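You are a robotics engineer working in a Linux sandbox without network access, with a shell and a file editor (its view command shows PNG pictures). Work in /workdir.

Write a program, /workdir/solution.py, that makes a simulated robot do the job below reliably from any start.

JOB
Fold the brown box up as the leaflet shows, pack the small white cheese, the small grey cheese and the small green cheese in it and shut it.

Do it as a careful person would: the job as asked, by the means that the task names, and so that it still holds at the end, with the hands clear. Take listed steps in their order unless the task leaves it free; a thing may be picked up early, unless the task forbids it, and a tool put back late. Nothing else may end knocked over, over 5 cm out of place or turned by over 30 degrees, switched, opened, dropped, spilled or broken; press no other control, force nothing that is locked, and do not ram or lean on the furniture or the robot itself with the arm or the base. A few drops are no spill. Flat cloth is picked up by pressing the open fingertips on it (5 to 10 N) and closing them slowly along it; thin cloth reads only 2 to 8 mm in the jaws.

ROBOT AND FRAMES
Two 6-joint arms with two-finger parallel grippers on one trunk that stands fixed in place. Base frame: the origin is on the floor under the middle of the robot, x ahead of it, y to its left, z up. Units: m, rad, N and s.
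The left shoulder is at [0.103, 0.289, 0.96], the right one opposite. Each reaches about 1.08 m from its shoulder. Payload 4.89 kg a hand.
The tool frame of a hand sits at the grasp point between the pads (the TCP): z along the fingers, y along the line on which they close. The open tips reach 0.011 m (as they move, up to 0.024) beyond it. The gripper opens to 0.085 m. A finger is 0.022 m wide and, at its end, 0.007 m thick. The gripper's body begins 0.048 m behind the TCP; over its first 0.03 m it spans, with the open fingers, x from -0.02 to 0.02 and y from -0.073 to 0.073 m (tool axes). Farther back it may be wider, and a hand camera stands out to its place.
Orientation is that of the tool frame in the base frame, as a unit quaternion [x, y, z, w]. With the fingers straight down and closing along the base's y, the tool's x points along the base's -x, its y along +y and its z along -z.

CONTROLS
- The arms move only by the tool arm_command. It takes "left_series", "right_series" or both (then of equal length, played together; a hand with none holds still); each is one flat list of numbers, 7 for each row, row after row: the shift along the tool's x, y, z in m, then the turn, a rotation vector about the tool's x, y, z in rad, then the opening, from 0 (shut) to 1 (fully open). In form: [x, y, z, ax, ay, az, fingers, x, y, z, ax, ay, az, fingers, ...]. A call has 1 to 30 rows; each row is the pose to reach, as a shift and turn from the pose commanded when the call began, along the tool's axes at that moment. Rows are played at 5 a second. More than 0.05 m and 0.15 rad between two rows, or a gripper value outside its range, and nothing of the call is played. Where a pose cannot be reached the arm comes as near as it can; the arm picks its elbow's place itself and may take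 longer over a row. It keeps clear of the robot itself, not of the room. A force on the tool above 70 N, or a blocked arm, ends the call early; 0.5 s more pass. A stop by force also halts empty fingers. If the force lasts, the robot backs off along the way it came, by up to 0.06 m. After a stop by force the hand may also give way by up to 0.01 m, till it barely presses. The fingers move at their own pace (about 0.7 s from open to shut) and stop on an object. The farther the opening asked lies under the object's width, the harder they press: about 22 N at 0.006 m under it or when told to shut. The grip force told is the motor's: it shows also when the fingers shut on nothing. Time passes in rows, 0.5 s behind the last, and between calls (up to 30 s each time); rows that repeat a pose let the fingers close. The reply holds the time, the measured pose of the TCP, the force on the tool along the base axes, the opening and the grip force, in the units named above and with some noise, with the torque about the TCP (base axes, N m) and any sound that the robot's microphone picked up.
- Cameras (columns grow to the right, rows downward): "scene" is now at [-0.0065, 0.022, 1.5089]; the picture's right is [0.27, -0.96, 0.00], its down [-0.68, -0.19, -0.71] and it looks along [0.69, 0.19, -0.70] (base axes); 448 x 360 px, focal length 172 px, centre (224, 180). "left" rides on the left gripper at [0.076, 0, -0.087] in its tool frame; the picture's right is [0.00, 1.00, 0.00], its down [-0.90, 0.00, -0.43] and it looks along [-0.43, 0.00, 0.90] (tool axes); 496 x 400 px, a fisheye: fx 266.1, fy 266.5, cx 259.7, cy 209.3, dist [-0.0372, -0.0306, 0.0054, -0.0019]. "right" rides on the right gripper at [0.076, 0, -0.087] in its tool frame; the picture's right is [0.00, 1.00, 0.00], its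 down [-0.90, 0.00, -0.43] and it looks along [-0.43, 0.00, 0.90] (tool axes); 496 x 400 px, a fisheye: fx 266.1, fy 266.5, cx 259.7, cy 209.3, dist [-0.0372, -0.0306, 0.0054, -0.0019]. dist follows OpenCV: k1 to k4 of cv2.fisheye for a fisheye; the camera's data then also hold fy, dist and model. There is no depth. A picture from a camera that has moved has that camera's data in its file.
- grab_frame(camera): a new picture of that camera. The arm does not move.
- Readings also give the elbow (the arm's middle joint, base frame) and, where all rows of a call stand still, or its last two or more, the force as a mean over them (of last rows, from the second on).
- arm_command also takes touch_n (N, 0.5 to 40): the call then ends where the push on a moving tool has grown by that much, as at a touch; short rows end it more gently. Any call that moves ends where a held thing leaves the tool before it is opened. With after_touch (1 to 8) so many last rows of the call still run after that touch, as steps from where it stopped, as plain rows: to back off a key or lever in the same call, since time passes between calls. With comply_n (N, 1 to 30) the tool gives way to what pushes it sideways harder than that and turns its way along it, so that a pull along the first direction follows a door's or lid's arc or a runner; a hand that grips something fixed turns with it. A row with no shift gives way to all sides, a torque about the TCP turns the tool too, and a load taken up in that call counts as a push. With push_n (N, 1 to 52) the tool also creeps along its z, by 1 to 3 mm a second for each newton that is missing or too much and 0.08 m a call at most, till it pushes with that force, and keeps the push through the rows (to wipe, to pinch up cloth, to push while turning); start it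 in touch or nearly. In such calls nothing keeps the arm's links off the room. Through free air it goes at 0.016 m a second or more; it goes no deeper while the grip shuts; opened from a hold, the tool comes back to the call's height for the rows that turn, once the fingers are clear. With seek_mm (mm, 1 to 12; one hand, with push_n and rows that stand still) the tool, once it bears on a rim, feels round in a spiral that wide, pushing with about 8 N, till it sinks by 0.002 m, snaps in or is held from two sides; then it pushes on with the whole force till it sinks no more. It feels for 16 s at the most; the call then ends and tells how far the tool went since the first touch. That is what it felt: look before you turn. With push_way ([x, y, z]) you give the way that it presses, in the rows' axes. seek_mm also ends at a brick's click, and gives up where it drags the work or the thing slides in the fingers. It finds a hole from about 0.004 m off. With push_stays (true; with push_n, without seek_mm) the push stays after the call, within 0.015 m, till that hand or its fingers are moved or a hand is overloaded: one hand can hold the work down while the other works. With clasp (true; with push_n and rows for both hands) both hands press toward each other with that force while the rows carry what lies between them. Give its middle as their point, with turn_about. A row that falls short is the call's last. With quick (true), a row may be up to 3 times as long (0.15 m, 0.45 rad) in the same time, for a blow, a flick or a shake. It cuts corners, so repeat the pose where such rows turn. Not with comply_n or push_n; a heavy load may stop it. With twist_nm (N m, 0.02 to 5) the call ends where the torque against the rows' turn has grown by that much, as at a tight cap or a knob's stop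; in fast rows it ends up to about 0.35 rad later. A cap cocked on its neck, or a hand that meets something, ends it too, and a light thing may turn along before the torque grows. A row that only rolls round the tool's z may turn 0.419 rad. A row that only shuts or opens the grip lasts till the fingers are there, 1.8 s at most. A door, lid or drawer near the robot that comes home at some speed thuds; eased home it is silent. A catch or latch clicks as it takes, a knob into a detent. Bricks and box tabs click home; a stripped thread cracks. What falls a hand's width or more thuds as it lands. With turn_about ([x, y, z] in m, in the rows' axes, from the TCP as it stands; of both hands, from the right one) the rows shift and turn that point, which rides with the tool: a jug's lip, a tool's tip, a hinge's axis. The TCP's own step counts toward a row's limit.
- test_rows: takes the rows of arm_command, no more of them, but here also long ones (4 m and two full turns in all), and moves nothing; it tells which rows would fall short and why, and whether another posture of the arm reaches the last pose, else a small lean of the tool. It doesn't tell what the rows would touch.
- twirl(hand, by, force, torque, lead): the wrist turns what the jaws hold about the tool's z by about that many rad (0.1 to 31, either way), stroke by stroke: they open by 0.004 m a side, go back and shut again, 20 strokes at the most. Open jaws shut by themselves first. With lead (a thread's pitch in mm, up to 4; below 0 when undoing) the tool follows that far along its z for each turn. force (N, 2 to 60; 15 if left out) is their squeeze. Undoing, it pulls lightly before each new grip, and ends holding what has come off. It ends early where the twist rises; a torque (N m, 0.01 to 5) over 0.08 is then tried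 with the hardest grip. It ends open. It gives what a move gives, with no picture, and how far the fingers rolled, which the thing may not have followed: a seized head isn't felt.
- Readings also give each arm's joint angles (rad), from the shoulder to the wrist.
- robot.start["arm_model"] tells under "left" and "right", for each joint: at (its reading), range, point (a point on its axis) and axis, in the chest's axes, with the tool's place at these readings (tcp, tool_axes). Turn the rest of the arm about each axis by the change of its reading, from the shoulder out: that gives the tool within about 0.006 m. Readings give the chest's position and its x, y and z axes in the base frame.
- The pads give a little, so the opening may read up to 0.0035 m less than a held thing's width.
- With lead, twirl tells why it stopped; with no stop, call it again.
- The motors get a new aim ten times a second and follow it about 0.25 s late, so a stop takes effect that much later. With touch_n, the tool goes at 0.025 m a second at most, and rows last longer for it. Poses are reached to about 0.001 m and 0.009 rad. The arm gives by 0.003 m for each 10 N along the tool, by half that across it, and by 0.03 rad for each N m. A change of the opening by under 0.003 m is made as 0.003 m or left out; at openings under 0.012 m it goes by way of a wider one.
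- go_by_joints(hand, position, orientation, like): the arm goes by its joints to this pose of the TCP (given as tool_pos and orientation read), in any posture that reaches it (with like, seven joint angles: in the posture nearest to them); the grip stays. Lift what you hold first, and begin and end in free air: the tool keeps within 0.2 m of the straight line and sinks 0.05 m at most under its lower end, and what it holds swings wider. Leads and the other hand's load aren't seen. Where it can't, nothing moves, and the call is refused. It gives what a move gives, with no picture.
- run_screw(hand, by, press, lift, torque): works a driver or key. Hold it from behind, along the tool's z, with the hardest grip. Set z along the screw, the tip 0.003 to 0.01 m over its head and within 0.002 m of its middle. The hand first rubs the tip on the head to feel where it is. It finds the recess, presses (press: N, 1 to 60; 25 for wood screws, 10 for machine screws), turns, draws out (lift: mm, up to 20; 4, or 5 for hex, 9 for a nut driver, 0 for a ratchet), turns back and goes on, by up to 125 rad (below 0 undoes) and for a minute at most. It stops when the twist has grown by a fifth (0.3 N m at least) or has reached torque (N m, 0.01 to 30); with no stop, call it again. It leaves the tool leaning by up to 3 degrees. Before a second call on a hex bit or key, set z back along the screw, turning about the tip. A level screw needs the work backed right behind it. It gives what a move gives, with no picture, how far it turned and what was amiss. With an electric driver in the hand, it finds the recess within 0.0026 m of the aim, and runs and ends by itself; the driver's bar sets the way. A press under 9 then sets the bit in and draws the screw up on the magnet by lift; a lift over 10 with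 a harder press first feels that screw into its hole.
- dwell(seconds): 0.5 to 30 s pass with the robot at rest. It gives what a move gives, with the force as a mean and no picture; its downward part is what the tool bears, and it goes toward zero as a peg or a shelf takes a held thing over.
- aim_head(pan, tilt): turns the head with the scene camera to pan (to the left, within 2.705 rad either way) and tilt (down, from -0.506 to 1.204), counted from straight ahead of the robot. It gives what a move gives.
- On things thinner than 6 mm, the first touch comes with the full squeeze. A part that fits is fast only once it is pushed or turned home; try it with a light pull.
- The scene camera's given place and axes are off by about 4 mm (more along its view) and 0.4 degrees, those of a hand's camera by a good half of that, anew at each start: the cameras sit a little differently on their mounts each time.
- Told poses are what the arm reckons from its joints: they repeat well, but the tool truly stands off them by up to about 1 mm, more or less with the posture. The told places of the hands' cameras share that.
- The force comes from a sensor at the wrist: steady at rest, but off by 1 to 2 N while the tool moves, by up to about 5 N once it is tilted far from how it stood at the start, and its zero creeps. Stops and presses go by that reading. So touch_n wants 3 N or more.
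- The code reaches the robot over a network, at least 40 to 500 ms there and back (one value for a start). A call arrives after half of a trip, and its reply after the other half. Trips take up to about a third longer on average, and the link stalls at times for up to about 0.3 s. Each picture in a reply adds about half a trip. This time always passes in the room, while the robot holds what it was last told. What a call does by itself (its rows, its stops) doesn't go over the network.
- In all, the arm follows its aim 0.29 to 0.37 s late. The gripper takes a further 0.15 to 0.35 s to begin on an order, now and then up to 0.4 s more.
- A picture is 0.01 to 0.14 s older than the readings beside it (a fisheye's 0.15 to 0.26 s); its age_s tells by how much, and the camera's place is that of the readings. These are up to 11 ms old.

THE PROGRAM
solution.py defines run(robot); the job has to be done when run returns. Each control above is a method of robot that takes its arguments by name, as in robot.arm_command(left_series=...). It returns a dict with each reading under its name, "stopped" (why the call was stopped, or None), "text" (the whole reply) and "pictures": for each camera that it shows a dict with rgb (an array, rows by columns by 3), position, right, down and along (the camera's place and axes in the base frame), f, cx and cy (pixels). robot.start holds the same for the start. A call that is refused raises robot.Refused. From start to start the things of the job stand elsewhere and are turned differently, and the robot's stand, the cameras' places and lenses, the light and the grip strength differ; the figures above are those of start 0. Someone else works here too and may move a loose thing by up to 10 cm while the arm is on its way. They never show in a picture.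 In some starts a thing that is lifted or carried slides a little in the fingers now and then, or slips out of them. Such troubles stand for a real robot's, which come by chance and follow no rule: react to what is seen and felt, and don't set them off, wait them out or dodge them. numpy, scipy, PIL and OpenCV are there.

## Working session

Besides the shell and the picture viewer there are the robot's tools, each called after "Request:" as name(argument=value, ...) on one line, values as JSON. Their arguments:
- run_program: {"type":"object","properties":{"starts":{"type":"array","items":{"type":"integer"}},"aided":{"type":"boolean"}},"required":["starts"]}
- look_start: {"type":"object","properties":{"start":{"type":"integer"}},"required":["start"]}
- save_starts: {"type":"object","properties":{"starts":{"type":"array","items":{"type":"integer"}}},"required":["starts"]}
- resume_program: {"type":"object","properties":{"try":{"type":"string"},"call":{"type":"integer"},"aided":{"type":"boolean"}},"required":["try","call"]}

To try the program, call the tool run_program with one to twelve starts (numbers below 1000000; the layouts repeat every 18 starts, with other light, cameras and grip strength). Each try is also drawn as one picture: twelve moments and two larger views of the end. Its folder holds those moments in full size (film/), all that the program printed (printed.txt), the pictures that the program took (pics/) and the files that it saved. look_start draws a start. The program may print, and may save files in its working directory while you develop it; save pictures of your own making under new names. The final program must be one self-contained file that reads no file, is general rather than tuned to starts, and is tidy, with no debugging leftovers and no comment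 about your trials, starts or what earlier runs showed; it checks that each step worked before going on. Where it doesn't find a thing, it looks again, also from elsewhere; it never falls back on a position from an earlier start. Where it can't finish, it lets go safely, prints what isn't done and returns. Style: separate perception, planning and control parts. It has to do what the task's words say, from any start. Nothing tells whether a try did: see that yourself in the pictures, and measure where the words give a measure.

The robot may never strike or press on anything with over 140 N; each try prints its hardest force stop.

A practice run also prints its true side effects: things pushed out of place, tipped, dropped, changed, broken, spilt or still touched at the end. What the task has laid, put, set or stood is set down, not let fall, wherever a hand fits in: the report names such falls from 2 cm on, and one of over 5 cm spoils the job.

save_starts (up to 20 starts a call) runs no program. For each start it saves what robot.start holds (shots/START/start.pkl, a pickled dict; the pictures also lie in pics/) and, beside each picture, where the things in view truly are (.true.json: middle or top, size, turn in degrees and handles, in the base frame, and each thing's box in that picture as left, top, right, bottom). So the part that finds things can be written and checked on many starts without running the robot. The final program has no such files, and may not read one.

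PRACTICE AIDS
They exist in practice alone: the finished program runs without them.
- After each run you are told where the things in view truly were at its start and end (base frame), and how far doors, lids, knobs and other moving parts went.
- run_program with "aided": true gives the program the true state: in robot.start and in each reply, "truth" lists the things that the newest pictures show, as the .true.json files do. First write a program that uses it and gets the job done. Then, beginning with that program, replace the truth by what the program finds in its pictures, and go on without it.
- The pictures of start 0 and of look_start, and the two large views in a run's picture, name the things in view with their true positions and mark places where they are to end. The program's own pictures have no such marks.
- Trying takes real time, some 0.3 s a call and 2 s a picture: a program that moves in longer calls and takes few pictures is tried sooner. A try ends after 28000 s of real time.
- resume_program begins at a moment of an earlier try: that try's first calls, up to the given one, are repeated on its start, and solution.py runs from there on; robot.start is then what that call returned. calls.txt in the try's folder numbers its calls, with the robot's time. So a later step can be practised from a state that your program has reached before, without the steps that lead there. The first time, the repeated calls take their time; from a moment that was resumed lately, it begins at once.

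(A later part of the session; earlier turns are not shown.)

```bash
cd /workdir && cat src/5_job.py dev/spy.py tools/build.py
```

```text
# ---------------------------------------------------------------- the job

TRIES = 4
SURVEY_STATIONS = ((0.66, 0.2), (0.80, 0.17), (0.72, 0.36), (0.80, 0.30), (0.70, 0.13))
LOCKED = {'front wall': 90, 'wall top': 80, 'inner wall': 100, 'near side': 88, 'far side': 88,
          'near front ear': 90, 'far front ear': 90}
SHUT = {'back wall': 88, 'lid': 92, 'flap': 88}


class Job:
    """Keeps what is known of the box and the cheeses, and does each step until it is seen to have worked."""

    def __init__(self, robot):
        self.robot, self.arms = robot, Arms(robot)
        self.mounts = {hand: np.zeros(6) for hand in HANDS}
        self.table = self.box = None
        self.views, self.clutter = [], []
        self.angles, self.cheeses, self.packed, self.empty_places = {}, {}, {}, []

    def look(self, poses):
        self.arms.move({hand: [pose] * 4 for hand, pose in poses.items()})
        self.views = [View(hand, self.robot.grab_frame(camera=hand)['pictures'][hand], self.mounts[hand], self.table)
                      for hand in poses]
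        return self.views

    def attempt(self, action, *arguments):
        """Do an action. If it goes wrong, say so and take the hands away."""
        try:
            action(*arguments)
            return True
        except (Trouble, self.robot.Refused) as trouble:
            print(f'{action.__name__}: {trouble}')
            self.let_go()
            return False

    def let_go(self):
        for hand in HANDS:
            try:
                self.arms.withdraw(hand)
            except (Trouble, self.robot.Refused) as trouble:
                print(f'the {hand} hand could not back off: {trouble}')

    def find_things(self):
        views = self.look(survey_poses(*SURVEY_STATIONS[0]))
        self.table = Table(views)
        for view in views:
            view.table = self.table
        views = views + self.look(survey_poses(*SURVEY_STATIONS[1]))
        box = search_box(views, frame_at((self.table.front + 0.2, -0.1)), {}, 320, 180)
        self.box = Frame(box.x, box.y, box.heading)
        self.spot_cheeses(views)
        self.find_cheeses()
        covered = covered_places(views)
        self.clutter = covered[(room(covered, [self.box], SLIDING_AREA) > 10) & apart(covered, self.cheeses.values(), 0.06)]

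    def spot_cheeses(self, views):
        for kind in set(CHEESES) - self.cheeses.keys() - self.packed.keys():
            taken = [*self.cheeses.values(), *self.packed.values(), *self.empty_places]
            place = find_cheese(views, kind, np.array([self.table.front + 0.25, 0]), 600, taken)
            if place is not None:
                self.cheeses[kind] = place

    def find_cheeses(self):
        """Look from one place after another until every cheese is found."""
        for station in (*SURVEY_STATIONS, None):
            missing = set(CHEESES) - self.cheeses.keys() - self.packed.keys()
            if not missing:
                return
            if station:
                self.spot_cheeses(self.look(survey_poses(*station)))
        raise Trouble(f'no {" or ".join(sorted(missing))} cheese is to be seen')

    def locate_box(self, unsure=()):
        """Fit the box's pose anew, leaving out the panels whose angles are unsure."""
        panels = [name for name in PANELS if name not in unsure and (
            not self.angles.get(name) or self.angles.get('front wall') == 90 and name in LOCKED)]
        for _ in range(TRIES):
            poses = inspection_poses(self.box)
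            if self.angles.get('back wall', 0) > 20 and self.angles.get('lid', 0) < 70:
                del poses[self.box.rear]
            box = fit_box(self.look(poses), self.box, self.angles, panels)
            if box is not None:
                self.box = box
                return
            self.box = search_box(self.views, self.box, self.angles, 140, 30)
        raise Trouble('the box is not to be seen')

    def calibrate(self):
        """Correct the cameras' mounts on the flat blank, seen with the hands rolled three ways."""
        views = [view for camera in (TO_LID, TO_FRONT, TO_ROBOT) for view in self.look(inspection_poses(self.box, camera))]
        box = fit_box(views, self.box, {}, PANELS, calibrate=True)
        if box is None:
            for mount in self.mounts.values():
                mount[:] = 0
            self.locate_box()
        else:
            self.box = box

    def aim_at_cheese(self, hand, kind, tilt):
        """Look at a cheese from close by. Gives its place and the side to take it from."""
        expected = self.cheeses.pop(kind)
        others = [*self.cheeses.values(), *self.packed.values()]
        place = find_cheese(self.look({hand: cheese_pose(expected, grip_side(hand, expected, others), tilt, 88, OPEN)}),
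                            kind, expected, 130, others)
        if place is None:
            self.empty_places.append(expected)
            raise Trouble(f'the {kind} cheese is not where it was seen')
        self.cheeses[kind] = place
        if np.linalg.norm(place - expected) > 0.03:
            raise Trouble(f'the {kind} cheese has moved')
        return place, grip_side(hand, place, others)

    def shift_cheese(self, kind, hand, target):
        idle = HANDS[hand == HANDS[0]]
        tilt = grip_tilt(hand, self.cheeses[kind], target)
        self.arms.move({idle: parking_pose(idle)})
        place, side = self.aim_at_cheese(hand, kind, tilt)
        del self.cheeses[kind]
        carry_cheese(self.arms, hand, place, side, target, grip_side(hand, target, self.cheeses.values()), tilt, 28)
        self.cheeses[kind] = target

    def make_room(self, goal):
        """Shift the cheeses out of the blank's way and into easy reach of the hand that packs."""
        for _ in range(3 * TRIES):
            self.find_cheeses()
            shift = next_shift(self.cheeses, self.box, goal, self.table, self.clutter)
            if shift is None:
                return
            self.attempt(self.shift_cheese, *shift)
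        raise Trouble('the cheeses cannot be moved out of the way')

    def lay_out(self):
        """Bring the flat blank to the place where it is folded."""
        goal = work_place(self.box, self.table)
        for _ in range(TRIES):
            self.make_room(goal)
            seen = self.box
            self.locate_box()
            if np.linalg.norm(self.box.origin - seen.origin) > 0.02:
                continue
            self.attempt(slide_blank, self.arms, self.box, goal)
            self.box = goal
            self.locate_box()
            if np.linalg.norm(self.box.origin - goal.origin) < 0.01 and abs(self.box.turn_to(goal)) < 0.05:
                return self.calibrate()
        raise Trouble('the blank cannot be slid into place')

    def fold(self, action, expected, least):
        """Repeat an action until the creases named in least are seen to stand at those angles or more."""
        for _ in range(TRIES):
            self.attempt(action)
            self.angles.update(expected)
            self.locate_box(unsure=expected)
            seen = {name: likeliest(self.views, self.box, self.angles, [{name: angle} for angle in range(0, 101, 5)])[name]
                    for name in least}
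            if all(seen[name] >= least[name] for name in least):
                return
            self.angles.update(seen)
        raise Trouble(f'the {" or ".join(least)} does not stay folded')

    def is_flat(self, name):
        return self.angles.get(name, 0) < 15

    def fold_sides(self):
        for side in (FAR, NEAR):
            name = f'{NAMES[side]} side'
            self.fold(lambda: raise_side(self.arms, self.box, side, self.is_flat(name)), {name: 78}, {name: 65})

    def fold_front_ears(self):
        ears = ('near front ear', 'far front ear')
        self.fold(lambda: fold_ears(self.arms, self.box, -1, 81, 150), dict.fromkeys(ears, 84), dict.fromkeys(ears, 20))

    def lock_front(self):
        loose = {name: self.angles.get(name, 0) for name in LOCKED}
        outcomes = [LOCKED, loose] + [{**loose, 'front wall': wall, 'wall top': top, 'inner wall': 70}
                                      for wall, top in ((0, 8), (25, 8), (45, 25), (65, 30))]
        for _ in range(TRIES):
            clicks = self.arms.clicks
            self.attempt(roll_front, self.arms, self.box, self.angles)
            self.angles.update(LOCKED)
            self.locate_box(unsure=LOCKED)
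            self.angles.update(likeliest(self.views, self.box, self.angles, outcomes))
            if self.angles['front wall'] == 90 and self.arms.clicks > clicks:
                return
        raise Trouble('the front wall does not lock')

    def fold_back_ears(self):
        ears = ('near back ear', 'far back ear')
        self.fold(lambda: fold_ears(self.arms, self.box, 1, 89, 164), dict.fromkeys(ears, 93), dict.fromkeys(ears, 20))

    def crease_lid(self):
        for side in (FAR, NEAR):
            name = f'{NAMES[side]} wing'
            self.fold(lambda: raise_wing(self.arms, self.box, side, self.is_flat(name)), {name: 86}, {name: 70})
        self.fold(lambda: raise_flap(self.arms, self.box, self.is_flat('flap')), {'flap': 48}, {'flap': 30})

    def fold_back(self):
        self.fold(lambda: raise_back(self.arms, self.box, self.is_flat('back wall')),
                  {'back wall': 40, 'lid': 14}, {'back wall': 25})

    def pack_cheese(self, kind):
        hand = self.box.front
        tilt = grip_tilt(hand, self.cheeses[kind])
        place, side = self.aim_at_cheese(hand, kind, tilt)
        target, target_side = box_spot(self.box, self.packed.values())
        del self.cheeses[kind]
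        carry_cheese(self.arms, hand, place, side, target, target_side, tilt, 62)

    def pack(self):
        for kind in CHEESES:
            for _ in range(TRIES):
                self.find_cheeses()
                self.attempt(self.pack_cheese, kind)
                self.locate_box()
                place = find_cheese(self.views, kind, self.box.origin[:2], 300, self.packed.values())
                if place is not None and in_box(place, self.box):
                    self.cheeses.pop(kind, None)
                    self.packed[kind] = place
                    break
                if place is not None:
                    self.cheeses[kind] = place
            else:
                raise Trouble(f'the {kind} cheese is not in the box')

    def shut(self):
        outcomes = [SHUT, {**SHUT, 'lid': 84}, {**SHUT, 'lid': 75}, {**SHUT, 'flap': 50}] + [
            {'back wall': wall, 'lid': lid, 'flap': 50} for wall, lid in ((45, 20), (45, 50), (70, 60))]
        for _ in range(TRIES):
            self.attempt(shut_lid, self.arms, self.box)
            self.angles.update(SHUT)
            self.locate_box(unsure=SHUT)
            outcome = likeliest(self.views, self.box, self.angles, outcomes)
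            if outcome is SHUT:
                return
            self.angles.update(outcome)
        raise Trouble('the lid does not stay shut')

    def steps(self):
        return (('find the box and the cheeses', self.find_things), ('lay the blank out', self.lay_out),
                ('raise the sides', self.fold_sides), ('fold the front ears in', self.fold_front_ears),
                ('roll and lock the front wall', self.lock_front), ('fold the back ears in', self.fold_back_ears),
                ('crease the wings and the flap', self.crease_lid), ('raise the back wall', self.fold_back),
                ('pack the cheeses', self.pack), ('shut the box', self.shut))


def run(robot):
    job = Job(robot)
    steps = job.steps()
    for index, (_, step) in enumerate(steps):
        if not job.attempt(step):
            print('Not done:', '; '.join(name for name, _ in steps[index:]))
            return
    print('The box is folded, packed and shut.')


# ---------------------------------------------------------------- DEV ONLY
import inspect, pickle, base64, time, traceback
SHORT={'right side':'Rs','left side':'Ls','right front ear':'Rfe','left front ear':'Lfe','right back ear':'Rbe','left back ear':'Lbe','front wall':'fw','wall top':'wt','inner wall':'iw','back wall':'bw','lid':'lid','lid flap':'flap','right lid wing':'Rw','left lid wing':'Lw'}
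def fm(v,d=1): return '('+' '.join(f'{x:.{d}f}' for x in v)+')'
_print=print
class Spy:
    def __init__(s,robot):
        s.r=robot; s.start=robot.start; s.Refused=robot.Refused; s.n=CFG.get('call',0); s.job=None; s.f=open('log.txt','w'); s.th={}; s.shots=[]; s.last=robot.start; s.note(robot.start)
    def w(s,*a): _print(*a,file=s.f,flush=True)
    def note(s,r):
        s.last=r; s.now={t['name']:t for t in r.get('truth',[])}; s.th.update(s.now)
    def truebox(s):
        th=s.now if 'brown box' in s.now else s.th
        if 'brown box' not in th: return None
        b=th['brown box']; c=np.array(b['centre'][:2]); a=np.radians(b['yaw']+90)
        M={'back wall':(0,81.5),'front wall':(0,-81.5),'right side':(86.5,0),'left side':(-86.5,0)}
        P=[(np.zeros(2),c)]+[(np.array(v)*1e-3,np.array(th['brown box '+k]['pivot'][:2])) for k,v in M.items() if 'brown box '+k in th]
        if 'brown box lid flap' in th and abs(th['brown box lid flap']['pivot'][2]-0.741)<0.003:
            d=np.array(th['brown box lid flap']['pivot'][:2])-np.mean([w for m,w in P],0); a=np.arctan2(d[1],d[0]) if len(P)==5 else a
        ax=np.array([np.cos(a),np.sin(a)]); ex=np.array([ax[1],-ax[0]])
        c=np.mean([w-ex*m[0]-ax*m[1] for m,w in P],0)
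        return Frame(c[0],c[1],a)
    def boxerr(s,b):
        t=s.truebox()
        return '-' if t is None or b is None else f'B{fm(b.local(t.origin)[:2])} {np.degrees(b.turn_to(t)):.1f}'
    def angs(s): return ' '.join(f"{v}={s.now['brown box '+k]['now']:.0f}" for k,v in SHORT.items() if 'brown box '+k in s.now and abs(s.now['brown box '+k]['now'])>1.5)
    def call(s,name,hands,**kw):
        fr=[f for f in inspect.stack(0)[2:] if f.function not in ('move','stay','dwell','lift','<listcomp>','look')][0]
        s.n+=1
        try: r=getattr(s.r,name)(**kw)
        except s.Refused as e: s.w('REFUSED',e); raise
        s.note(r)
        if name=='grab_frame':
            s.shots.append(dict(n=s.n,hand=kw['camera'],picture=r['pictures'][kw['camera']],truth=s.now,angles=dict(s.job.angles),where=fr.function,box=s.job.box and (s.job.box.x,s.job.box.y,s.job.box.heading))); return r
        box=s.job.box or frame_at((0.75,-0.1)); out=f"#{s.n} {r['clock']:.1f} {fr.function}:{fr.lineno}"+''.join(f' {k}={v}' for k,v in kw.items() if k in('touch_n','push_n','seconds'))
        for h in hands:
            R=Rot.from_quat(r[h+'_orientation']).as_matrix(); g=r[h+'_finger_gap']*1e3
            out+=f" |{h[0].upper()}{fm(box.local(r[h+'_tool_pos']+R[:,2]*tip_reach(g)*1e-3))} F{fm(np.array(r[h+'_ft_force'])@box.axes,0)} g{g:.0f}/{r[h+'_finger_force']:.1f}"
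        s.w(out,'|',s.angs(),s.boxerr(box) if 'brown box' in s.now else '')
        for l in r['text'].split('\n'):
            if l.strip() and not l.startswith(('clock','left_','right_','chest','head pan','right joints','left joints','stops so far')) and 'as much as was asked' not in l: s.w('    >>',l[:200])
        return r
    def arm_command(s,**kw): return s.call('arm_command',[h for h in HANDS if h+'_series' in kw],**kw)
    def dwell(s,**kw): return s.call('dwell',[],**kw)
    def grab_frame(s,**kw): return s.call('grab_frame',[],**kw)
def run(robot):
    spy=Spy(robot); job=spy.job=Job(spy); G=globals()
    def say(*a): _print(*a); spy.w('!!',*a)
    G['print']=say
    f0,l0,c0=fit_box,likeliest,find_cheese
    def f1(views,box,angles,panels,calibrate=False):
        b=f0(views,box,angles,panels,calibrate); spy.w('  FIT',calibrate,'before',spy.boxerr(box),'after',spy.boxerr(b),{h:fm(m*1e3) for h,m in job.mounts.items()} if calibrate else ''); return b
    def l1(*a):
        r=l0(*a); spy.w('  SEEN',r,'true',spy.angs()); return r
    def c1(views,kind,*a):
        r=c0(views,kind,*a); t=spy.th.get(f'small {kind} cheese')
        spy.w('  CHEESE',kind,r if r is None else fm(r,3),'true',t and t['centre'],'err',fm((r-t['centre'][:2])*1e3) if t and r is not None else '-'); return r
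    G.update(fit_box=f1,likeliest=l1,find_cheese=c1)
    if 'state' in CFG:
        st=pickle.loads(base64.b64decode(CFG['state']))
        job.box=Frame(*st['box']); job.table=Table.__new__(Table); job.table.__dict__.update(st['table'])
        for k in ('mounts','angles','cheeses','packed'): setattr(job,k,st[k])
        job.arms.aim=st['aim']
    steps=job.steps(); t0=time.time()
    try:
        for i,(name,step) in enumerate(steps):
            if not CFG.get('first',0)<=i<=CFG.get('last',99): continue
            spy.w(f'== {i} {name} (after call {spy.n}, real {time.time()-t0:.0f})')
            if job.box: pickle.dump(dict(call=spy.n,box=(job.box.x,job.box.y,job.box.heading),table=job.table.__dict__,mounts=job.mounts,angles=job.angles,cheeses=job.cheeses,packed=job.packed,aim=job.arms.aim),open(f'state{i}.pkl','wb'))
            if not job.attempt(step): say('FAILED at',i,name); break
        else:
            say('done',spy.angs())
            pickle.dump(dict(call=spy.n,box=(job.box.x,job.box.y,job.box.heading),table=job.table.__dict__,mounts=job.mounts,angles=job.angles,cheeses=job.cheeses,packed=job.packed,aim=job.arms.aim),open(f'state{CFG.get("last",9)+1}.pkl','wb'))
    except Exception: say(traceback.format_exc())
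    pickle.dump(dict(shots=spy.shots,mounts=job.mounts,table=job.table and job.table.__dict__),open('shots.pkl','wb'))
"""build.py final | dev [last] [run first]"""
import sys,glob,base64,pickle
src=''.join(open(f).read() for f in sorted(glob.glob('/workdir/src/*.py')))
if sys.argv[1]=='dev':
    cfg={'last':int(sys.argv[2]) if len(sys.argv)>2 else 9}
    if len(sys.argv)>3:
        run=sorted(glob.glob(f'/workdir/runs/{sys.argv[3]}*'))[-1]; b=open(glob.glob(f'{run}/**/state{sys.argv[4]}.pkl',recursive=True)[0],'rb').read()
        cfg.update(first=int(sys.argv[4]),state=base64.b64encode(b).decode(),call=pickle.loads(b)['call']); print('resume',run,'call',cfg['call'])
    src+=open('/workdir/dev/spy.py').read()+f'CFG={cfg!r}\n'
open('/workdir/solution.py','w').write(src); compile(src,'solution.py','exec'); print(src.count('\n'),'lines')
```

```bash
cd /workdir && ls runs/037_start0 runs/037_start0/film | head -40; awk '/^== 4/,/^== 5/' runs/037_start0/log.txt | cut -c1-200 | head -90
```

```text
runs/037_start0:
calls.txt
film
film.png
log.txt
pics
printed.txt
shots.pkl
solution.py
state1.pkl
state10.pkl
state2.pkl
state3.pkl
state4.pkl
state5.pkl
state6.pkl
state7.pkl
state8.pkl
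state9.pkl

runs/037_start0/film:
00_0s.png
01_24s.png
02_50s.png
03_86s.png
04_112s.png
05_144s.png
06_182s.png
07_229s.png
08_284s.png
09_399s.png
10_494s.png
11_608s.png
== 4 roll and lock the front wall (after call 102, real 357)
#103 194.6 roll_front:876 |L(-1.5 -198.2 98.9) F(-0 0 0) g0/17.4 |R(0.1 40.1 100.2) F(-1 0 -0) g0/14.3 | Rs=78 Ls=75 Rfe=83 Lfe=84 B(1.2 -0.1) 0.2
#104 196.0 hold_down:770 |R(0.5 40.2 12.0) F(-1 -1 0) g0/13.9 | Rs=78 Ls=75 Rfe=83 Lfe=84 B(1.2 -0.1) 0.2
#105 197.4 hold_down:772 touch_n=4 |R(-0.2 40.2 6.5) F(0 -0 1) g0/12.0 | Rs=78 Ls=75 Rfe=83 Lfe=84 B(1.0 -0.3) 0.2
#106 199.5 hold_down:774 push_n=35 |R(0.1 40.1 5.5) F(0 -7 36) g0/11.9 | Rs=78 Ls=75 Rfe=83 Lfe=84 B(1.0 -0.1) 0.2
#107 200.9 feel_hinge:796 |L(-1.1 -198.9 7.3) F(-0 -0 1) g0/17.7 | Rs=78 Ls=75 Rfe=83 Lfe=84 B(1.0 -0.1) 0.2
#108 202.4 feel_hinge:798 touch_n=3 |L(-0.3 -199.3 -0.7) F(-1 -0 2) g0/17.8 | Rs=78 Ls=75 Rfe=83 Lfe=84 B(1.0 -0.1) 0.2
#109 203.5 feel_hinge:800 |L(0.3 -197.9 -0.2) F(-0 -0 0) g0/17.3 | Rs=78 Ls=75 Rfe=83 Lfe=84 B(1.0 -0.1) 0.2
#110 204.9 feel_hinge:801 touch_n=4 |L(0.2 -191.0 -0.6) F(-0 -1 0) g0/17.5 | Rs=78 Ls=75 Rfe=83 Lfe=84 B(1.0 0.5) 0.2
#111 206.8 pry:810 |L(-0.6 -165.0 34.2) F(0 -0 0) g0/17.8 | Rs=78 Ls=75 Rfe=83 Lfe=84 B(1.0 0.5) 0.2
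#112 208.0 pry:812 |L(-0.1 -196.6 0.4) F(-1 -0 1) g0/18.2 | Rs=78 Ls=75 Rfe=83 Lfe=84 B(1.0 0.5) 0.2
#113 209.7 feel_hinge:796 |L(0.0 -199.3 8.5) F(-1 -0 0) g0/17.5 | Rs=78 Ls=75 Rfe=83 Lfe=84 B(1.0 0.5) 0.2
#114 211.2 feel_hinge:798 touch_n=3 |L(-0.9 -199.5 -0.7) F(0 0 2) g0/17.5 | Rs=78 Ls=75 Rfe=83 Lfe=84 B(1.0 0.5) 0.2
#115 212.3 feel_hinge:800 |L(0.4 -197.5 -0.6) F(-0 -1 1) g0/17.9 | Rs=78 Ls=75 Rfe=83 Lfe=84 B(1.0 0.5) 0.2
#116 213.7 feel_hinge:801 touch_n=4 |L(0.5 -191.5 -0.4) F(-0 0 1) g0/18.1 | Rs=78 Ls=75 Rfe=83 Lfe=84 B(1.0 0.5) 0.2
#117 215.5 pry:810 |L(-0.9 -169.6 36.8) F(2 -13 9) g0/17.9 | Rs=78 Ls=75 Rfe=83 Lfe=84 wt=14 iw=38 B(0.2 2.5) 0.2
#118 216.8 pry:812 |L(-0.2 -196.8 0.4) F(-0 0 1) g0/17.6 | Rs=78 Ls=75 Rfe=83 Lfe=84 iw=15 B(0.2 2.5) 0.2
#119 219.7 crease_inner_wall:864 |L(0.0 -118.0 24.8) F(0 -4 2) g0/18.0 | Rs=78 Ls=75 Rfe=83 Lfe=84 fw=4 wt=13 iw=125 B(0.2 2.5) 0.2
#120 223.4 crease_inner_wall:866 seconds=3 | Rs=78 Ls=75 Rfe=83 Lfe=84 fw=4 wt=12 iw=127 B(0.2 2.5) 0.2
#121 225.0 crease_inner_wall:867 |L(0.3 -188.8 81.3) F(0 0 -0) g0/17.9 | Rs=78 Ls=75 Rfe=83 Lfe=84 wt=2 iw=72 B(0.2 2.5) 0.2
#122 227.1 roll_front:881 |L(40.2 -109.3 6.5) F(0 -1 1) g85/0.4 | Rs=78 Ls=75 Rfe=83 Lfe=84 wt=2 iw=72 B(0.2 2.5) 0.2
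#123 228.5 roll_front:882 |L(39.9 -89.1 29.2) F(1 -10 1) g86/0.7 | Rs=78 Ls=75 Rfe=83 Lfe=84 fw=23 wt=4 iw=83 B(0.2 2.5) 0.2
#124 230.6 roll_front:885 |L(40.2 -46.0 66.8) F(0 -3 0) g85/0.5 | Rs=78 Ls=75 Rfe=88 Lfe=88 fw=85 wt=3 iw=72 B(0.2 2.5) 0.2
#125 233.1 roll_front:886 |L(40.2 -70.3 58.2) F(0 -2 -1) g35/0.7 | Rs=78 Ls=75 Rfe=88 Lfe=88 fw=85 wt=2 iw=72 B(0.2 2.5) 0.2
#126 236.5 roll_front:887 |L(40.2 -64.8 29.9) F(-1 1 8) g54/4.9 | Rs=80 Ls=80 Rfe=88 Lfe=89 fw=86 wt=4 iw=96 B(0.2 2.5) 0.2
#127 238.1 roll_front:890 |L(41.2 -68.5 27.1) F(1 1 3) g49/3.3 | Rs=80 Ls=80 Rfe=88 Lfe=88 fw=84 wt=5 iw=96 B(0.2 2.5) 0.2
    >> stopped in row 3 (left hand): the held thing left the tool; the commanded pose is now the measured one
#128 239.2 roll_front:890 |L(40.6 -68.8 25.4) F(2 2 6) g50/2.7 | Rs=80 Ls=80 Rfe=88 Lfe=88 fw=84 wt=5 iw=96 B(0.2 2.5) 0.2
#129 240.7 roll_front:890 |L(40.8 -72.4 27.3) F(2 2 4) g47/2.2 | Rs=80 Ls=80 Rfe=88 Lfe=88 fw=83 wt=5 iw=96 B(0.2 2.5) 0.2
    >> stopped in row 3 (left hand): the held thing left the tool; the commanded pose is now the measured one
#130 242.3 roll_front:890 |L(40.0 -74.2 26.3) F(2 2 5) g48/1.9 | Rs=80 Ls=80 Rfe=88 Lfe=88 fw=82 wt=6 iw=96 B(0.2 2.5) 0.2
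    >> stopped in row 1 (left hand): the held thing left the tool; the commanded pose is now the measured one
#131 243.3 roll_front:890 |L(40.0 -74.1 24.7) F(-2 2 6) g48/2.2 | Rs=80 Ls=80 Rfe=88 Lfe=88 fw=81 wt=6 iw=97 B(0.2 2.5) 0.2
#132 245.4 roll_front:890 |L(40.3 -78.9 24.4) F(-2 2 6) g51/2.0 | Rs=81 Ls=81 Rfe=87 Lfe=87 fw=79 wt=6 iw=98 B(0.2 2.5) 0.2
#133 246.7 roll_front:891 |R(2.6 41.3 73.3) F(-0 -1 -1) g0/14.3 | Rs=81 Ls=81 Rfe=87 Lfe=87 fw=79 wt=6 iw=98 B(0.2 2.5) 0.2
#134 248.7 press_wall_top:901 |R(-42.0 -78.4 61.2) F(-1 1 0) g0/14.3 | Rs=81 Ls=81 Rfe=87 Lfe=87 fw=78 wt=6 iw=98 B(0.2 2.5) 0.2
#135 250.1 press_wall_top:903 touch_n=5 |R(-42.2 -77.6 57.2) F(-0 -1 1) g0/14.6 | Rs=81 Ls=81 Rfe=87 Lfe=87 fw=78 wt=6 iw=98 B(-0.0 2.5) 0.2
#136 252.1 press_wall_top:905 push_n=25 |R(-41.9 -78.4 56.0) F(-2 -1 24) g0/11.6 | Rs=81 Ls=81 Rfe=87 Lfe=87 fw=77 wt=6 iw=99 B(0.2 2.3) 0.2
#137 254.2 press_wall_top:905 push_n=40 |R(-42.1 -79.5 55.3) F(-4 -2 40) g0/11.7 | Rs=82 Ls=82 Rfe=87 Lfe=87 fw=77 wt=7 iw=100 B(0.2 2.3) 0.2
#138 256.2 press_wall_top:905 push_n=50 |R(-42.1 -80.2 54.8) F(-3 -4 50) g0/12.0 | Rs=83 Ls=83 Rfe=87 Lfe=87 fw=77 wt=9 iw=100 B(-0.0 2.5) 0.2
#139 257.4 press_wall_top:906 |R(-36.7 -78.6 86.3) F(-0 0 -1) g0/14.6 | Rs=83 Ls=83 Rfe=87 Lfe=87 fw=76 wt=8 iw=100 B(-0.0 2.5) 0.2
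#140 259.2 press_wall_top:907 |R(-42.7 59.2 109.9) F(0 0 -1) g0/14.5 | Rs=83 Ls=83 Rfe=87 Lfe=87 fw=76 wt=8 iw=100 B(-0.0 2.5) 0.2
#141 266.0 roll_front:893 |L(39.8 -79.4 26.6) F(1 -0 3) g45/2.9 | Rs=83 Ls=83 Rfe=87 Lfe=87 fw=75 wt=8 iw=101 B(-0.6 2.5) 0.2
#142 267.2 roll_front:894 |L(39.3 -79.6 103.8) F(-0 0 -0) g34/0.0 | Rs=81 Ls=79 Rfe=83 Lfe=84 fw=48 wt=3 iw=72 B(0.1 22.7) 0.2
    >> stopped in row 2 (left hand): the held thing left the tool; the commanded pose is now the measured one
#143 268.4 roll_front:894 |L(39.2 -79.8 110.3) F(-0 0 -0) g30/0.0 | Rs=81 Ls=79 Rfe=83 Lfe=84 fw=48 wt=3 iw=72 B(0.1 22.7) 0.2
#144 272.7 locate_box:1084 |L(20.3 -119.7 214.3) F(-0 0 0) g85/0.0 |R(19.6 200.1 215.7) F(-1 -1 1) g85/0.1 | Rs=81 Rfe=83 Lfe=84 fw=48 wt=3 iw=72 B(0.1 22.9) 0.2
  FIT False before B(0.1 22.9) 0.2 after B(-5.2 -0.3) -1.4 
  SEEN {'front wall': 45, 'wall top': 25, 'inner wall': 70, 'near side': 78, 'far side': 78, 'near front ear': 84, 'far front ear': 84} true Rs=81 Rfe=83 Lfe=84 fw=48 wt=3 iw=72
#147 277.1 roll_front:876 |L(0.2 -198.1 99.5) F(-0 -1 0) g0/16.9 |R(-0.4 39.5 100.5) F(0 0 -1) g0/16.8 | Rs=81 Ls=79 Rfe=83 Lfe=84 fw=48 wt=3 iw=72 B(-5.3 -0.5) -1.4
#148 278.6 hold_down:770 |R(-0.8 40.2 12.7) F(-0 -1 -1) g0/17.5 | Rs=81 Ls=79 Rfe=83 Lfe=84 fw=48 wt=3 iw=72 B(-5.3 -0.5) -1.4
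#149 280.0 hold_down:772 touch_n=4 |R(0.2 39.7 6.3) F(-0 -0 0) g0/13.0 | Rs=81 Ls=79 Rfe=83 Lfe=84 fw=48 wt=3 iw=72 B(-5.1 -0.5) -1.4
#150 282.1 hold_down:774 push_n=35 |R(0.4 39.8 5.8) F(3 -6 37) g0/12.3 | Rs=81 Ls=79 Rfe=83 Lfe=84 fw=48 wt=3 iw=72 B(-5.3 -0.5) -1.4
#151 284.3 roll_front:884 |L(40.5 -98.7 32.6) F(-0 -0 0) g85/0.1 | Rs=81 Ls=79 Rfe=83 Lfe=84 fw=48 wt=3 iw=72 B(-5.3 -0.5) -1.4
#152 286.4 roll_front:885 |L(40.3 -45.3 68.7) F(1 -3 0) g85/0.1 | Rs=80 Ls=79 Rfe=90 Lfe=90 fw=90 wt=3 iw=72 B(-5.3 -0.5) -1.4
#153 288.8 roll_front:886 |L(40.2 -69.6 59.8) F(2 -2 0) g35/0.8 | Rs=79 Ls=78 Rfe=90 Lfe=90 fw=91 wt=3 iw=72 B(-5.2 -0.3) -1.4
#154 292.3 roll_front:887 |L(37.5 -61.9 40.5) F(-6 6 23) g52/14.1 | Rs=80 Ls=80 Rfe=90 Lfe=90 fw=90 wt=7 iw=103 B(-5.2 -0.1) -1.4
#155 293.8 roll_front:890 |L(38.6 -65.0 38.7) F(-2 8 26) g45/16.4 | Rs=82 Ls=82 Rfe=90 Lfe=90 fw=90 wt=12 iw=108 B(-5.2 -0.3) -1.4
#156 296.0 roll_front:890 |L(39.7 -71.9 36.0) F(2 2 24) g27/19.1 | Rs=84 Ls=84 Rfe=90 Lfe=90 fw=89 wt=22 iw=114 B(-5.2 -0.3) -1.4
#157 298.3 roll_front:890 |L(39.7 -74.7 29.8) F(-2 8 13) g21/15.9 | Rs=86 Ls=86 Rfe=90 Lfe=90 fw=90 wt=34 iw=118 B(-5.3 -0.5) -1.4
#158 300.2 roll_front:891 |R(2.2 41.0 73.2) F(-0 -0 -1) g0/17.4 | Rs=87 Ls=87 Rfe=90 Lfe=90 fw=90 wt=47 iw=123 B(-5.3 -0.5) -1.4
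#159 302.2 press_wall_top:901 |R(-41.9 -78.2 61.5) F(-0 0 -1) g0/17.6 | Rs=88 Ls=88 Rfe=90 Lfe=90 fw=90 wt=53 iw=122 B(-5.2 0.1) -0.4
#160 303.7 press_wall_top:903 touch_n=5 |R(-42.0 -78.2 55.3) F(0 -0 2) g0/17.5 | Rs=88 Ls=88 Rfe=90 Lfe=90 fw=90 wt=54 iw=121 B(-5.0 0.1) -0.4
#161 306.7 press_wall_top:905 push_n=25 |R(-41.8 -77.7 52.7) F(-0 3 22) g0/11.9 | Rs=88 Ls=88 Rfe=90 Lfe=90 fw=90 wt=73 iw=107 B(-5.0 0.1) -0.4
#162 308.7 press_wall_top:905 push_n=40 |R(-41.7 -77.3 50.7) F(-1 5 41) g0/12.3 | Rs=89 Ls=89 Rfe=90 Lfe=90 fw=90 wt=88 iw=92 B(-5.0 0.1) -0.4
    >> heard: click, click
#163 310.8 press_wall_top:905 push_n=50 |R(-41.7 -77.5 50.4) F(-1 5 52) g0/12.0 | Rs=89 Ls=89 Rfe=90 Lfe=90 fw=90 wt=90 iw=90 B(-5.2 0.3) -0.4
#164 312.0 press_wall_top:906 |R(-37.1 -78.2 82.5) F(0 0 -0) g0/16.9 | Rs=89 Ls=89 Rfe=90 Lfe=90 fw=90 wt=91 iw=90 B(-5.6 1.3) -0.4
#165 313.7 press_wall_top:907 |R(-42.0 58.6 110.6) F(-0 0 -1) g0/17.2 | Rs=89 Ls=89 Rfe=90 Lfe=90 fw=90 wt=91 iw=90 B(-6.2 0.5) -0.4
#166 315.5 roll_front:893 |L(39.7 -78.9 24.6) F(-0 0 0) g30/0.1 | Rs=89 Ls=89 Rfe=90 Lfe=90 fw=89 wt=89 iw=90 B(-6.2 0.3) -0.4
#167 316.8 roll_front:894 |L(39.4 -78.9 109.8) F(-0 0 -1) g30/0.0 | Rs=89 Ls=89 Rfe=90 Lfe=90 fw=89 wt=89 iw=90 B(-6.2 0.3) -0.4
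#168 321.0 locate_box:1084 |L(20.5 -120.2 214.9) F(0 -0 -0) g85/0.1 |R(19.7 199.8 215.6) F(-1 -1 0) g85/0.0 | Rs=89 Rfe=90 Lfe=90 fw=89 wt=89 iw=90 B(-6.2 0.3) -0.4
  FIT False before B(-6.2 0.3) -0.4 after B(0.3 -0.1) 0.3 
  SEEN {'front wall': 90, 'wall top': 80, 'inner wall': 100, 'near side': 88, 'far side': 88, 'near front ear': 90, 'far front ear': 90} true Rs=89 Rfe=90 Lfe=90 fw=89 wt=89 iw=90
== 5 fold the back ears in (after call 170, real 604)
```

View /workdir/runs/037_start0/film.png

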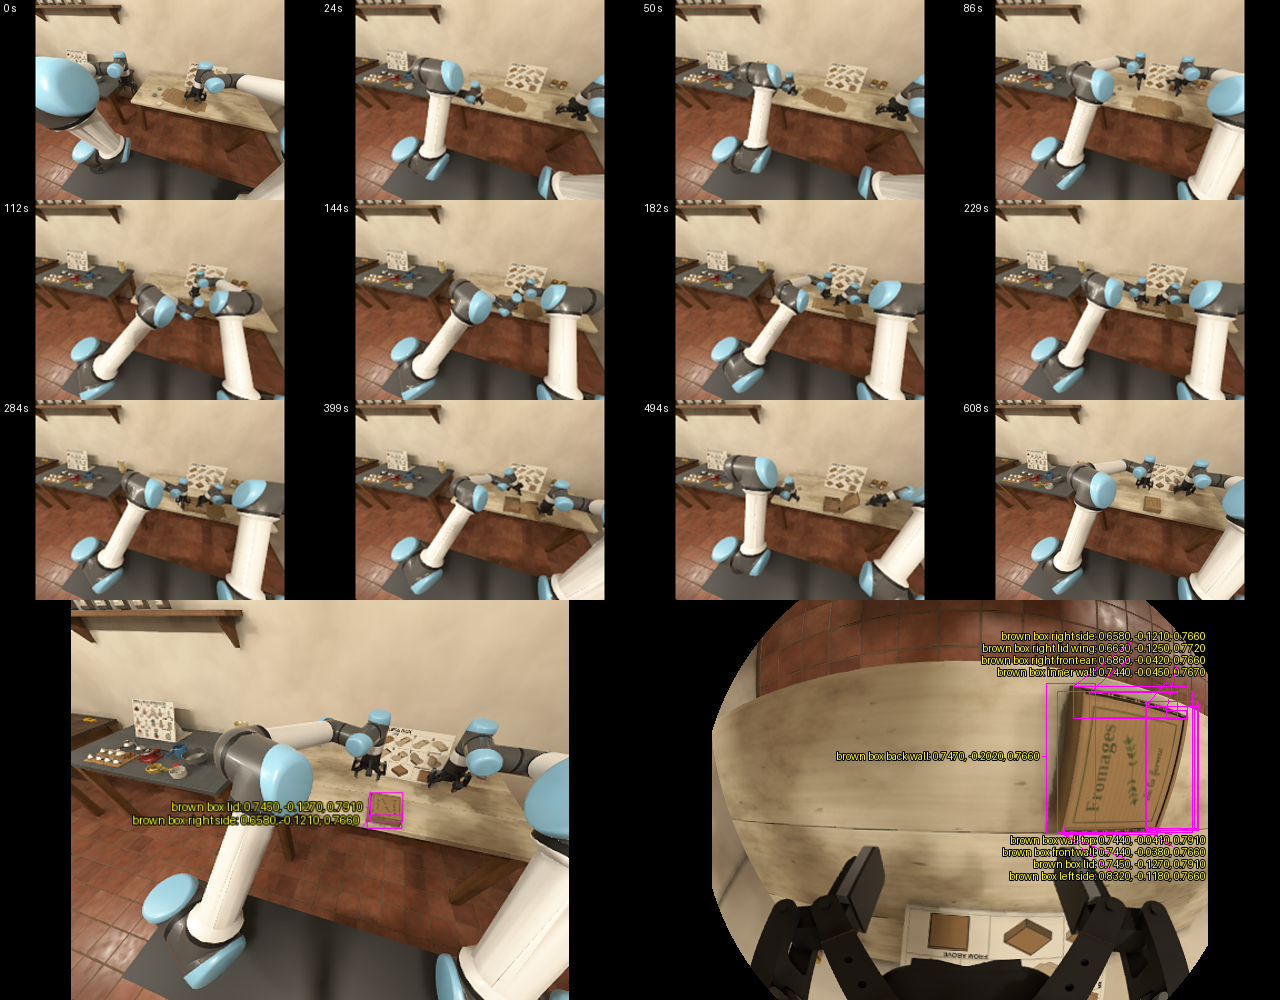

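```bash
cd /workdir && ls runs | tail -12; for r in runs/037_start8 runs/037_start13 runs/036*; do echo $r; awk '/^== 4/,/^== 5/' $r/log.txt | grep -E 'roll_front:(88[2-9]|89)|press_wall|pry|crease_inner|>>' | sed 's/Rs=.*Lfe=[0-9]*//' | cut -c1-150; done
```

```text
031_start14
032_start14
033_start14
034_start14
035_start8
036_start0
036_start11
036_start8
037_start0
037_start13
037_start6
037_start8
runs/037_start8
#165 315.9 pry:810 |R(-0.4 -169.0 38.9) F(3 -12 9) g0/33.3 |  wt=15 iw=38 B(-0.4 1.3) -0.3
#166 318.0 pry:812 |R(-0.5 -195.8 0.5) F(-0 -0 0) g0/33.7 |  wt=3 iw=15 B(-0.4 1.3) -0.3
#167 320.8 crease_inner_wall:864 |R(-0.7 -116.3 24.5) F(-1 -4 2) g0/34.0 |  fw=4 wt=14 iw=128 B(-0.4 1.3) -0.3
#168 324.4 crease_inner_wall:866 seconds=3 |  fw=4 wt=13 iw=129 B(-0.4 1.3) -0.3
#169 326.0 crease_inner_wall:867 |R(-0.3 -186.9 81.1) F(0 -0 -0) g0/34.2 |  wt=4 iw=73 B(-0.4 1.3) -0.3
#171 329.4 roll_front:882 |R(39.0 -89.0 29.1) F(1 -13 2) g86/1.5 |  fw=23 wt=6 iw=83 B(-0.4 1.3) -0.3
#172 331.4 roll_front:885 |R(39.4 -44.0 65.8) F(1 -1 -1) g85/1.3 |  fw=88 wt=4 iw=73 B(-0.6 1.3) -0.3
#173 333.8 roll_front:886 |R(38.9 -69.0 58.4) F(0 1 -1) g34/1.0 |  fw=87 wt=4 iw=72 B(-0.6 1.3) -0.3
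#174 337.9 roll_front:887 |R(38.0 -63.1 46.6) F(6 -3 44) g38/24.0 |  fw=90 wt=8 iw=104 B(-0.6 1.3) -0.3
#175 340.0 roll_front:890 |R(38.3 -67.8 40.6) F(8 -3 36) g28/11.3 |  fw=91 wt=20 iw=109 B(-1.0 1.3) -0.3
#176 342.1 roll_front:890 |R(38.0 -70.9 32.9) F(3 2 23) g23/29.2 |  fw=90 wt=30 iw=116 B(-1.0 1.3) -0.3
#177 344.3 roll_front:890 |R(38.0 -76.0 25.5) F(1 1 11) g11/14.3 |  fw=90 wt=52 iw=123 B(-1.0 1.3) -0.3
#178 345.5 roll_front:891 |L(2.3 41.6 72.9) F(-1 0 0) g0/34.2 |  fw=90 wt=57 iw=121 B(-1.0 1.3) -0.3
#179 348.6 press_wall_top:901 |L(-42.5 -77.0 62.6) F(-0 1 -0) g0/33.3 |  fw=91 wt=57 iw=122 B(-1.2 0.5) -0.3
#180 350.0 press_wall_top:903 touch_n=5 |L(-42.7 -77.1 55.2) F(-0 1 1) g0/33.9 |  fw=91 wt=58 iw=121 B(-0.4 0.5) -0.3
#181 352.0 press_wall_top:905 push_n=25 |L(-42.4 -77.0 54.0) F(-3 1 24) g0/31.6 |  fw=90 wt=60 iw=119 B(-0.4 0.5) -0.3
#182 354.0 press_wall_top:905 push_n=40 |L(-42.6 -76.2 52.2) F(-6 4 37) g0/32.0 |  fw=90 wt=80 iw=100 B(-0.2 0.5) -0.3
    >> heard: click, click
#183 356.0 press_wall_top:905 push_n=50 |L(-42.0 -76.4 51.3) F(-5 5 49) g0/31.4 |  fw=90 wt=86 iw=94 B(-0.2 0.5) -0.3
#184 357.2 press_wall_top:906 |L(-36.9 -77.2 84.2) F(-1 1 -0) g0/33.7 |  fw=90 wt=87 iw=94 B(-1.2 0.7) -0.3
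#185 358.8 press_wall_top:907 |L(-41.6 59.7 110.2) F(-0 0 0) g0/33.3 |  fw=90 wt=87 iw=94 B(-1.2 1.3) -0.3
#186 361.4 roll_front:893 |R(40.0 -78.2 21.3) F(2 -0 0) g30/0.0 |  fw=89 wt=85 iw=94 B(-0.6 0.3) -0.3
#187 362.6 roll_front:894 |R(39.0 -77.1 105.6) F(2 -0 -0) g30/0.1 |  fw=89 wt=85 iw=94 B(-0.6 0.3) -0.3
runs/037_start13
#123 221.9 pry:810 |L(0.8 -171.9 33.3) F(-0 0 -0) g0/34.5 |  B(0.2 -0.7) -0.5
#124 223.1 pry:812 |L(0.2 -202.6 -0.3) F(0 0 0) g0/34.7 |  B(0.2 -0.5) -0.5
#129 230.5 pry:810 |L(-0.1 -167.7 37.6) F(3 -13 10) g0/34.5 |  wt=11 iw=42 B(0.2 1.9) -0.5
#130 231.7 pry:812 |L(0.4 -195.7 0.3) F(-0 -0 0) g0/34.6 |  iw=17 B(-0.0 1.9) -0.5
#131 234.5 crease_inner_wall:864 |L(-0.2 -116.7 24.8) F(1 -4 1) g0/34.5 |  fw=5 wt=12 iw=128 B(-0.0 1.9) -0.5
#132 238.2 crease_inner_wall:866 seconds=3 |  fw=4 wt=10 iw=130 B(0.2 1.9) -0.5
#133 239.8 crease_inner_wall:867 |L(0.2 -187.3 81.1) F(-0 -0 -1) g0/34.3 |  iw=73 B(0.2 1.9) -0.5
#135 243.2 roll_front:882 |L(39.9 -88.3 29.6) F(2 -12 2) g86/0.6 |  fw=24 wt=3 iw=85 B(0.2 1.9) -0.5
#136 245.3 roll_front:885 |L(39.8 -44.9 66.8) F(-0 -3 1) g85/0.0 |  fw=86 iw=74 B(0.2 1.9) -0.5
#137 247.7 roll_front:886 |L(40.0 -69.0 58.6) F(0 -2 1) g34/0.8 |  fw=87 iw=71 B(0.2 1.9) -0.5
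#138 251.2 roll_front:887 |L(38.6 -61.0 53.1) F(9 -3 55) g40/36.3 |  fw=91 wt=2 iw=94 B(-0.0 1.9) -0.5
#139 253.6 roll_front:890 |L(39.2 -69.1 37.0) F(6 -5 31) g25/35.0 |  fw=90 wt=22 iw=116 B(-0.2 1.9) -0.5
#140 256.0 roll_front:890 |L(39.5 -72.8 24.8) F(0 0 6) g18/13.4 |  fw=90 wt=38 iw=124 B(-0.2 1.9) -0.5
#141 258.1 roll_front:890 |L(39.5 -76.5 22.7) F(0 3 2) g10/13.3 |  fw=91 wt=55 iw=122 B(-0.2 1.7) -0.5
#142 260.0 roll_front:891 |R(1.9 40.7 73.4) F(-1 -1 1) g0/34.8 |  fw=90 wt=58 iw=121 B(-0.2 1.3) -0.5
#143 262.1 press_wall_top:901 |R(-42.2 -76.2 61.1) F(-1 1 0) g0/34.2 |  fw=90 wt=59 iw=120 B(-1.4 0.1) 0.5
#144 263.4 press_wall_top:903 touch_n=5 |R(-41.9 -76.4 55.8) F(-1 1 2) g0/34.8 |  fw=90 wt=60 iw=120 B(-1.4 0.1) 0.5
#145 265.5 press_wall_top:905 push_n=25 |R(-42.0 -76.6 54.6) F(-4 2 24) g0/33.3 |  fw=90 wt=61 iw=118 B(-1.4 0.1) 0.5
#146 267.5 press_wall_top:905 push_n=40 |R(-41.9 -76.3 52.0) F(-4 4 40) g0/33.2 |  fw=90 wt=86 iw=95 B(-1.2 0.1) 0.5
    >> heard: click, click
#147 269.5 press_wall_top:905 push_n=50 |R(-41.8 -76.4 51.5) F(-5 3 50) g0/32.3 |  fw=90 wt=90 iw=91 B(-1.2 0.1) 0.5
#148 270.7 press_wall_top:906 |R(-37.1 -76.6 84.6) F(-1 0 0) g0/34.4 |  fw=90 wt=90 iw=91 B(-1.2 0.5) 0.5
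#149 272.4 press_wall_top:907 |R(-42.1 59.8 109.5) F(-1 1 0) g0/34.6 |  fw=90 wt=90 iw=91 B(-1.4 0.7) 0.5
#150 275.1 roll_front:893 |L(40.1 -78.1 24.2) F(0 0 -0) g30/0.2 |  fw=89 wt=88 iw=91 B(-1.4 0.5) 0.5
#151 276.3 roll_front:894 |L(39.7 -78.1 108.4) F(1 -0 -0) g30/0.1 |  fw=89 wt=88 iw=91 B(-1.4 0.5) 0.5
runs/036_start0
runs/036_start11
runs/036_start8
```

```bash
cd /workdir && awk '/^== 6/,/^== 7/' runs/037_start13/log.txt | sed 's/Rs=.*iw=[0-9]*//' | cut -c1-170 | sed -n 14,56p
```

```text
#181 339.6 feel_hinge:800 |R(-140.2 204.5 0.2) F(-0 -0 1) g0/32.2 | Rs=89 Ls=89 Rfe=90 Rbe=94 Lbe=94 B(1.4 1.0) 0.4
#182 341.0 feel_hinge:801 touch_n=4 |R(-133.8 204.9 0.2) F(-1 -0 0) g0/31.9 | Rs=89 Ls=89 Rfe=90 Rbe=94 Lbe=94 B(1.4 1.0) 0.4
#183 342.6 pry:810 |R(-126.2 205.9 18.9) F(-18 1 3) g0/33.5 | Rs=89 Ls=89 Rfe=90 Rbe=94 Lbe=94 Lw=28 B(2.0 1.0) -0.6
#184 343.8 pry:812 |R(-138.3 204.7 2.1) F(0 -0 0) g0/33.1 | Rs=89 Ls=89 Rfe=90 Rbe=94 Lbe=94 Lw=8 B(2.0 1.0) -0.6
#185 347.4 raise_panel:825 |R(-67.7 204.9 16.4) F(-1 -0 5) g0/32.9 | Rs=89 Ls=89 Rfe=90 Rbe=94 Lbe=94 Lw=146 B(2.0 1.0) -0.6
#186 352.1 raise_panel:827 seconds=4 | Rs=89 Ls=89 Rfe=90 Rbe=94 Lbe=94 Lw=147 B(2.0 1.0) -0.6
#187 353.9 raise_panel:828 |R(-124.1 204.7 89.9) F(0 -0 -0) g0/33.1 | Rs=89 Ls=89 Rfe=90 Rbe=94 Lbe=94 Lw=85 B(2.0 1.0) -0.6
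#188 355.1 raise_lid_edge:919 |L(44.5 192.6 65.8) F(-0 -0 0) g0/34.7 | Rs=89 Ls=89 Rbe=94 Lbe=94 wt=88 Lw=85 B(2.5 -0.7) -0.6
#189 360.3 locate_box:1084 |L(18.8 -119.9 215.0) F(0 0 0) g85/0.1 |R(20.5 199.5 215.1) F(-0 0 -0) g85/0.1 |  Lw=85 B(2.8 -0.7) -0.6
  FIT False before B(2.8 -0.7) -0.6 after B(1.3 0.4) -0.1 
  SEEN {'far wing': 85} true  Lw=85
#192 364.7 raise_lid_edge:916 |L(-38.6 60.7 130.1) F(-1 -1 0) g0/32.8 |R(164.6 204.7 119.4) F(-0 -0 0) g0/34.5 |  B(1.2 0.4) -0.1
#193 366.7 hold_down:770 |L(-38.3 195.7 12.0) F(-0 -0 1) g0/32.8 |  Lw=85 B(1.1 0.4) -0.1
#194 368.0 hold_down:772 touch_n=4 |L(-38.3 195.4 8.8) F(-0 0 2) g0/32.7 |  Lw=85 B(1.1 0.4) -0.1
#195 370.0 hold_down:774 push_n=40 |L(-38.0 195.4 7.9) F(-3 6 38) g0/32.8 |  Lw=85 B(1.1 0.4) -0.1
#196 372.6 feel_hinge:796 |R(141.0 204.6 7.8) F(0 -0 0) g0/33.9 |  Lw=85 B(1.1 0.4) -0.1
#197 374.0 feel_hinge:798 touch_n=3 |R(141.8 205.3 -0.1) F(1 -0 2) g0/33.6 |  Lw=85 B(1.1 0.4) -0.1
#198 375.0 feel_hinge:800 |R(139.9 205.1 0.5) F(-0 -0 0) g0/34.1 |  Lw=85 B(1.1 0.4) -0.1
#199 376.1 feel_hinge:801 touch_n=4 |R(138.7 204.9 -0.0) F(-0 -0 0) g0/35.0 |  Lw=85 B(1.1 0.1) -0.1
#200 377.6 pry:810 |R(127.5 205.0 15.2) F(0 -0 -0) g0/34.3 |  Lw=85 B(1.1 0.1) -0.1
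#201 378.8 pry:812 |R(144.1 204.7 1.5) F(-0 -0 -0) g0/34.4 |  Lw=85 B(1.1 0.1) -0.1
#202 380.4 feel_hinge:796 |R(141.3 204.5 8.4) F(-0 -0 0) g0/34.5 |  Lw=85 B(1.1 0.1) -0.1
#203 381.9 feel_hinge:798 touch_n=3 |R(141.4 205.6 0.2) F(0 0 2) g0/34.1 |  Lw=85 B(1.1 0.1) -0.1
#204 382.9 feel_hinge:800 |R(140.9 204.3 0.7) F(-0 0 0) g0/33.8 |  Lw=85 B(1.1 0.1) -0.1
#205 384.0 feel_hinge:801 touch_n=4 |R(139.4 204.4 0.2) F(-0 -1 0) g0/34.4 |  Lw=85 B(1.1 0.1) -0.1
#206 385.6 pry:810 |R(126.0 205.3 14.7) F(-0 0 0) g0/33.7 |  Lw=85 B(1.1 0.1) -0.1
#207 386.8 pry:812 |R(145.1 205.1 1.4) F(-0 0 -0) g0/34.2 |  Lw=85 B(1.1 0.1) -0.1
#208 388.5 feel_hinge:796 |R(141.8 204.9 8.7) F(0 -0 -0) g0/34.4 |  Lw=85 B(1.1 0.1) -0.1
#209 389.9 feel_hinge:798 touch_n=3 |R(141.0 205.7 -0.0) F(1 0 2) g0/34.4 |  Lw=85 B(1.1 0.1) -0.1
#210 390.9 feel_hinge:800 |R(140.6 204.4 0.7) F(0 -0 0) g0/33.8 |  Lw=85 B(1.1 0.1) -0.1
#211 392.4 feel_hinge:801 touch_n=4 |R(134.1 204.8 0.2) F(2 -0 1) g0/32.9 |  Lw=85 B(1.1 0.1) -0.1
#212 393.8 pry:810 |R(128.6 204.5 10.9) F(25 1 1) g0/32.7 |  Rw=15 Lw=85 B(-0.8 -0.9) 0.9
#213 395.0 pry:812 |R(138.9 204.2 0.3) F(-0 -0 0) g0/34.2 |  Lw=85 B(-0.8 -0.9) 0.9
#214 398.6 raise_panel:825 |R(66.9 205.1 11.6) F(0 -1 0) g0/34.5 |  Rw=2 Lw=85 B(-0.3 -1.1) 0.9
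#215 403.3 raise_panel:827 seconds=4 |  Rw=2 Lw=85 B(-0.3 -1.1) 0.9
#216 405.1 raise_panel:828 |R(125.2 204.9 90.2) F(-0 -0 -0) g0/34.0 |  Rw=2 Lw=85 B(-0.3 -1.1) 0.9
#217 406.3 raise_lid_edge:919 |L(-37.3 194.6 65.5) F(-1 -1 0) g0/32.7 |  Rw=2 Lw=85 B(3.0 -3.1) 0.9
#218 411.7 locate_box:1084 |L(19.7 -120.5 215.9) F(0 -0 -0) g85/0.0 |R(20.2 200.2 214.8) F(0 0 -0) g85/0.0 |  Rw=2 Lw=85 B(2.9 -3.2) 0.9
  FIT False before B(2.9 -3.2) 0.9 after B(1.4 0.8) -0.0 
  SEEN {'near wing': 0} true  Rw=2 Lw=85
#221 416.1 raise_lid_edge:916 |L(-38.2 59.7 130.3) F(-0 -0 1) g0/34.3 |R(164.3 204.1 120.1) F(-0 0 0) g0/34.5 |  Rw=2 B(1.4 0.9) -0.0
#222 418.1 hold_down:770 |L(-38.2 194.3 12.5) F(-1 -0 0) g0/34.5 |  Rw=2 Lw=85 B(1.5 0.9) -0.0
#223 419.4 hold_down:772 touch_n=4 |L(-38.1 194.4 8.7) F(-1 0 1) g0/34.4 |  Rw=2 Lw=85 B(0.8 1.4) -0.0
```

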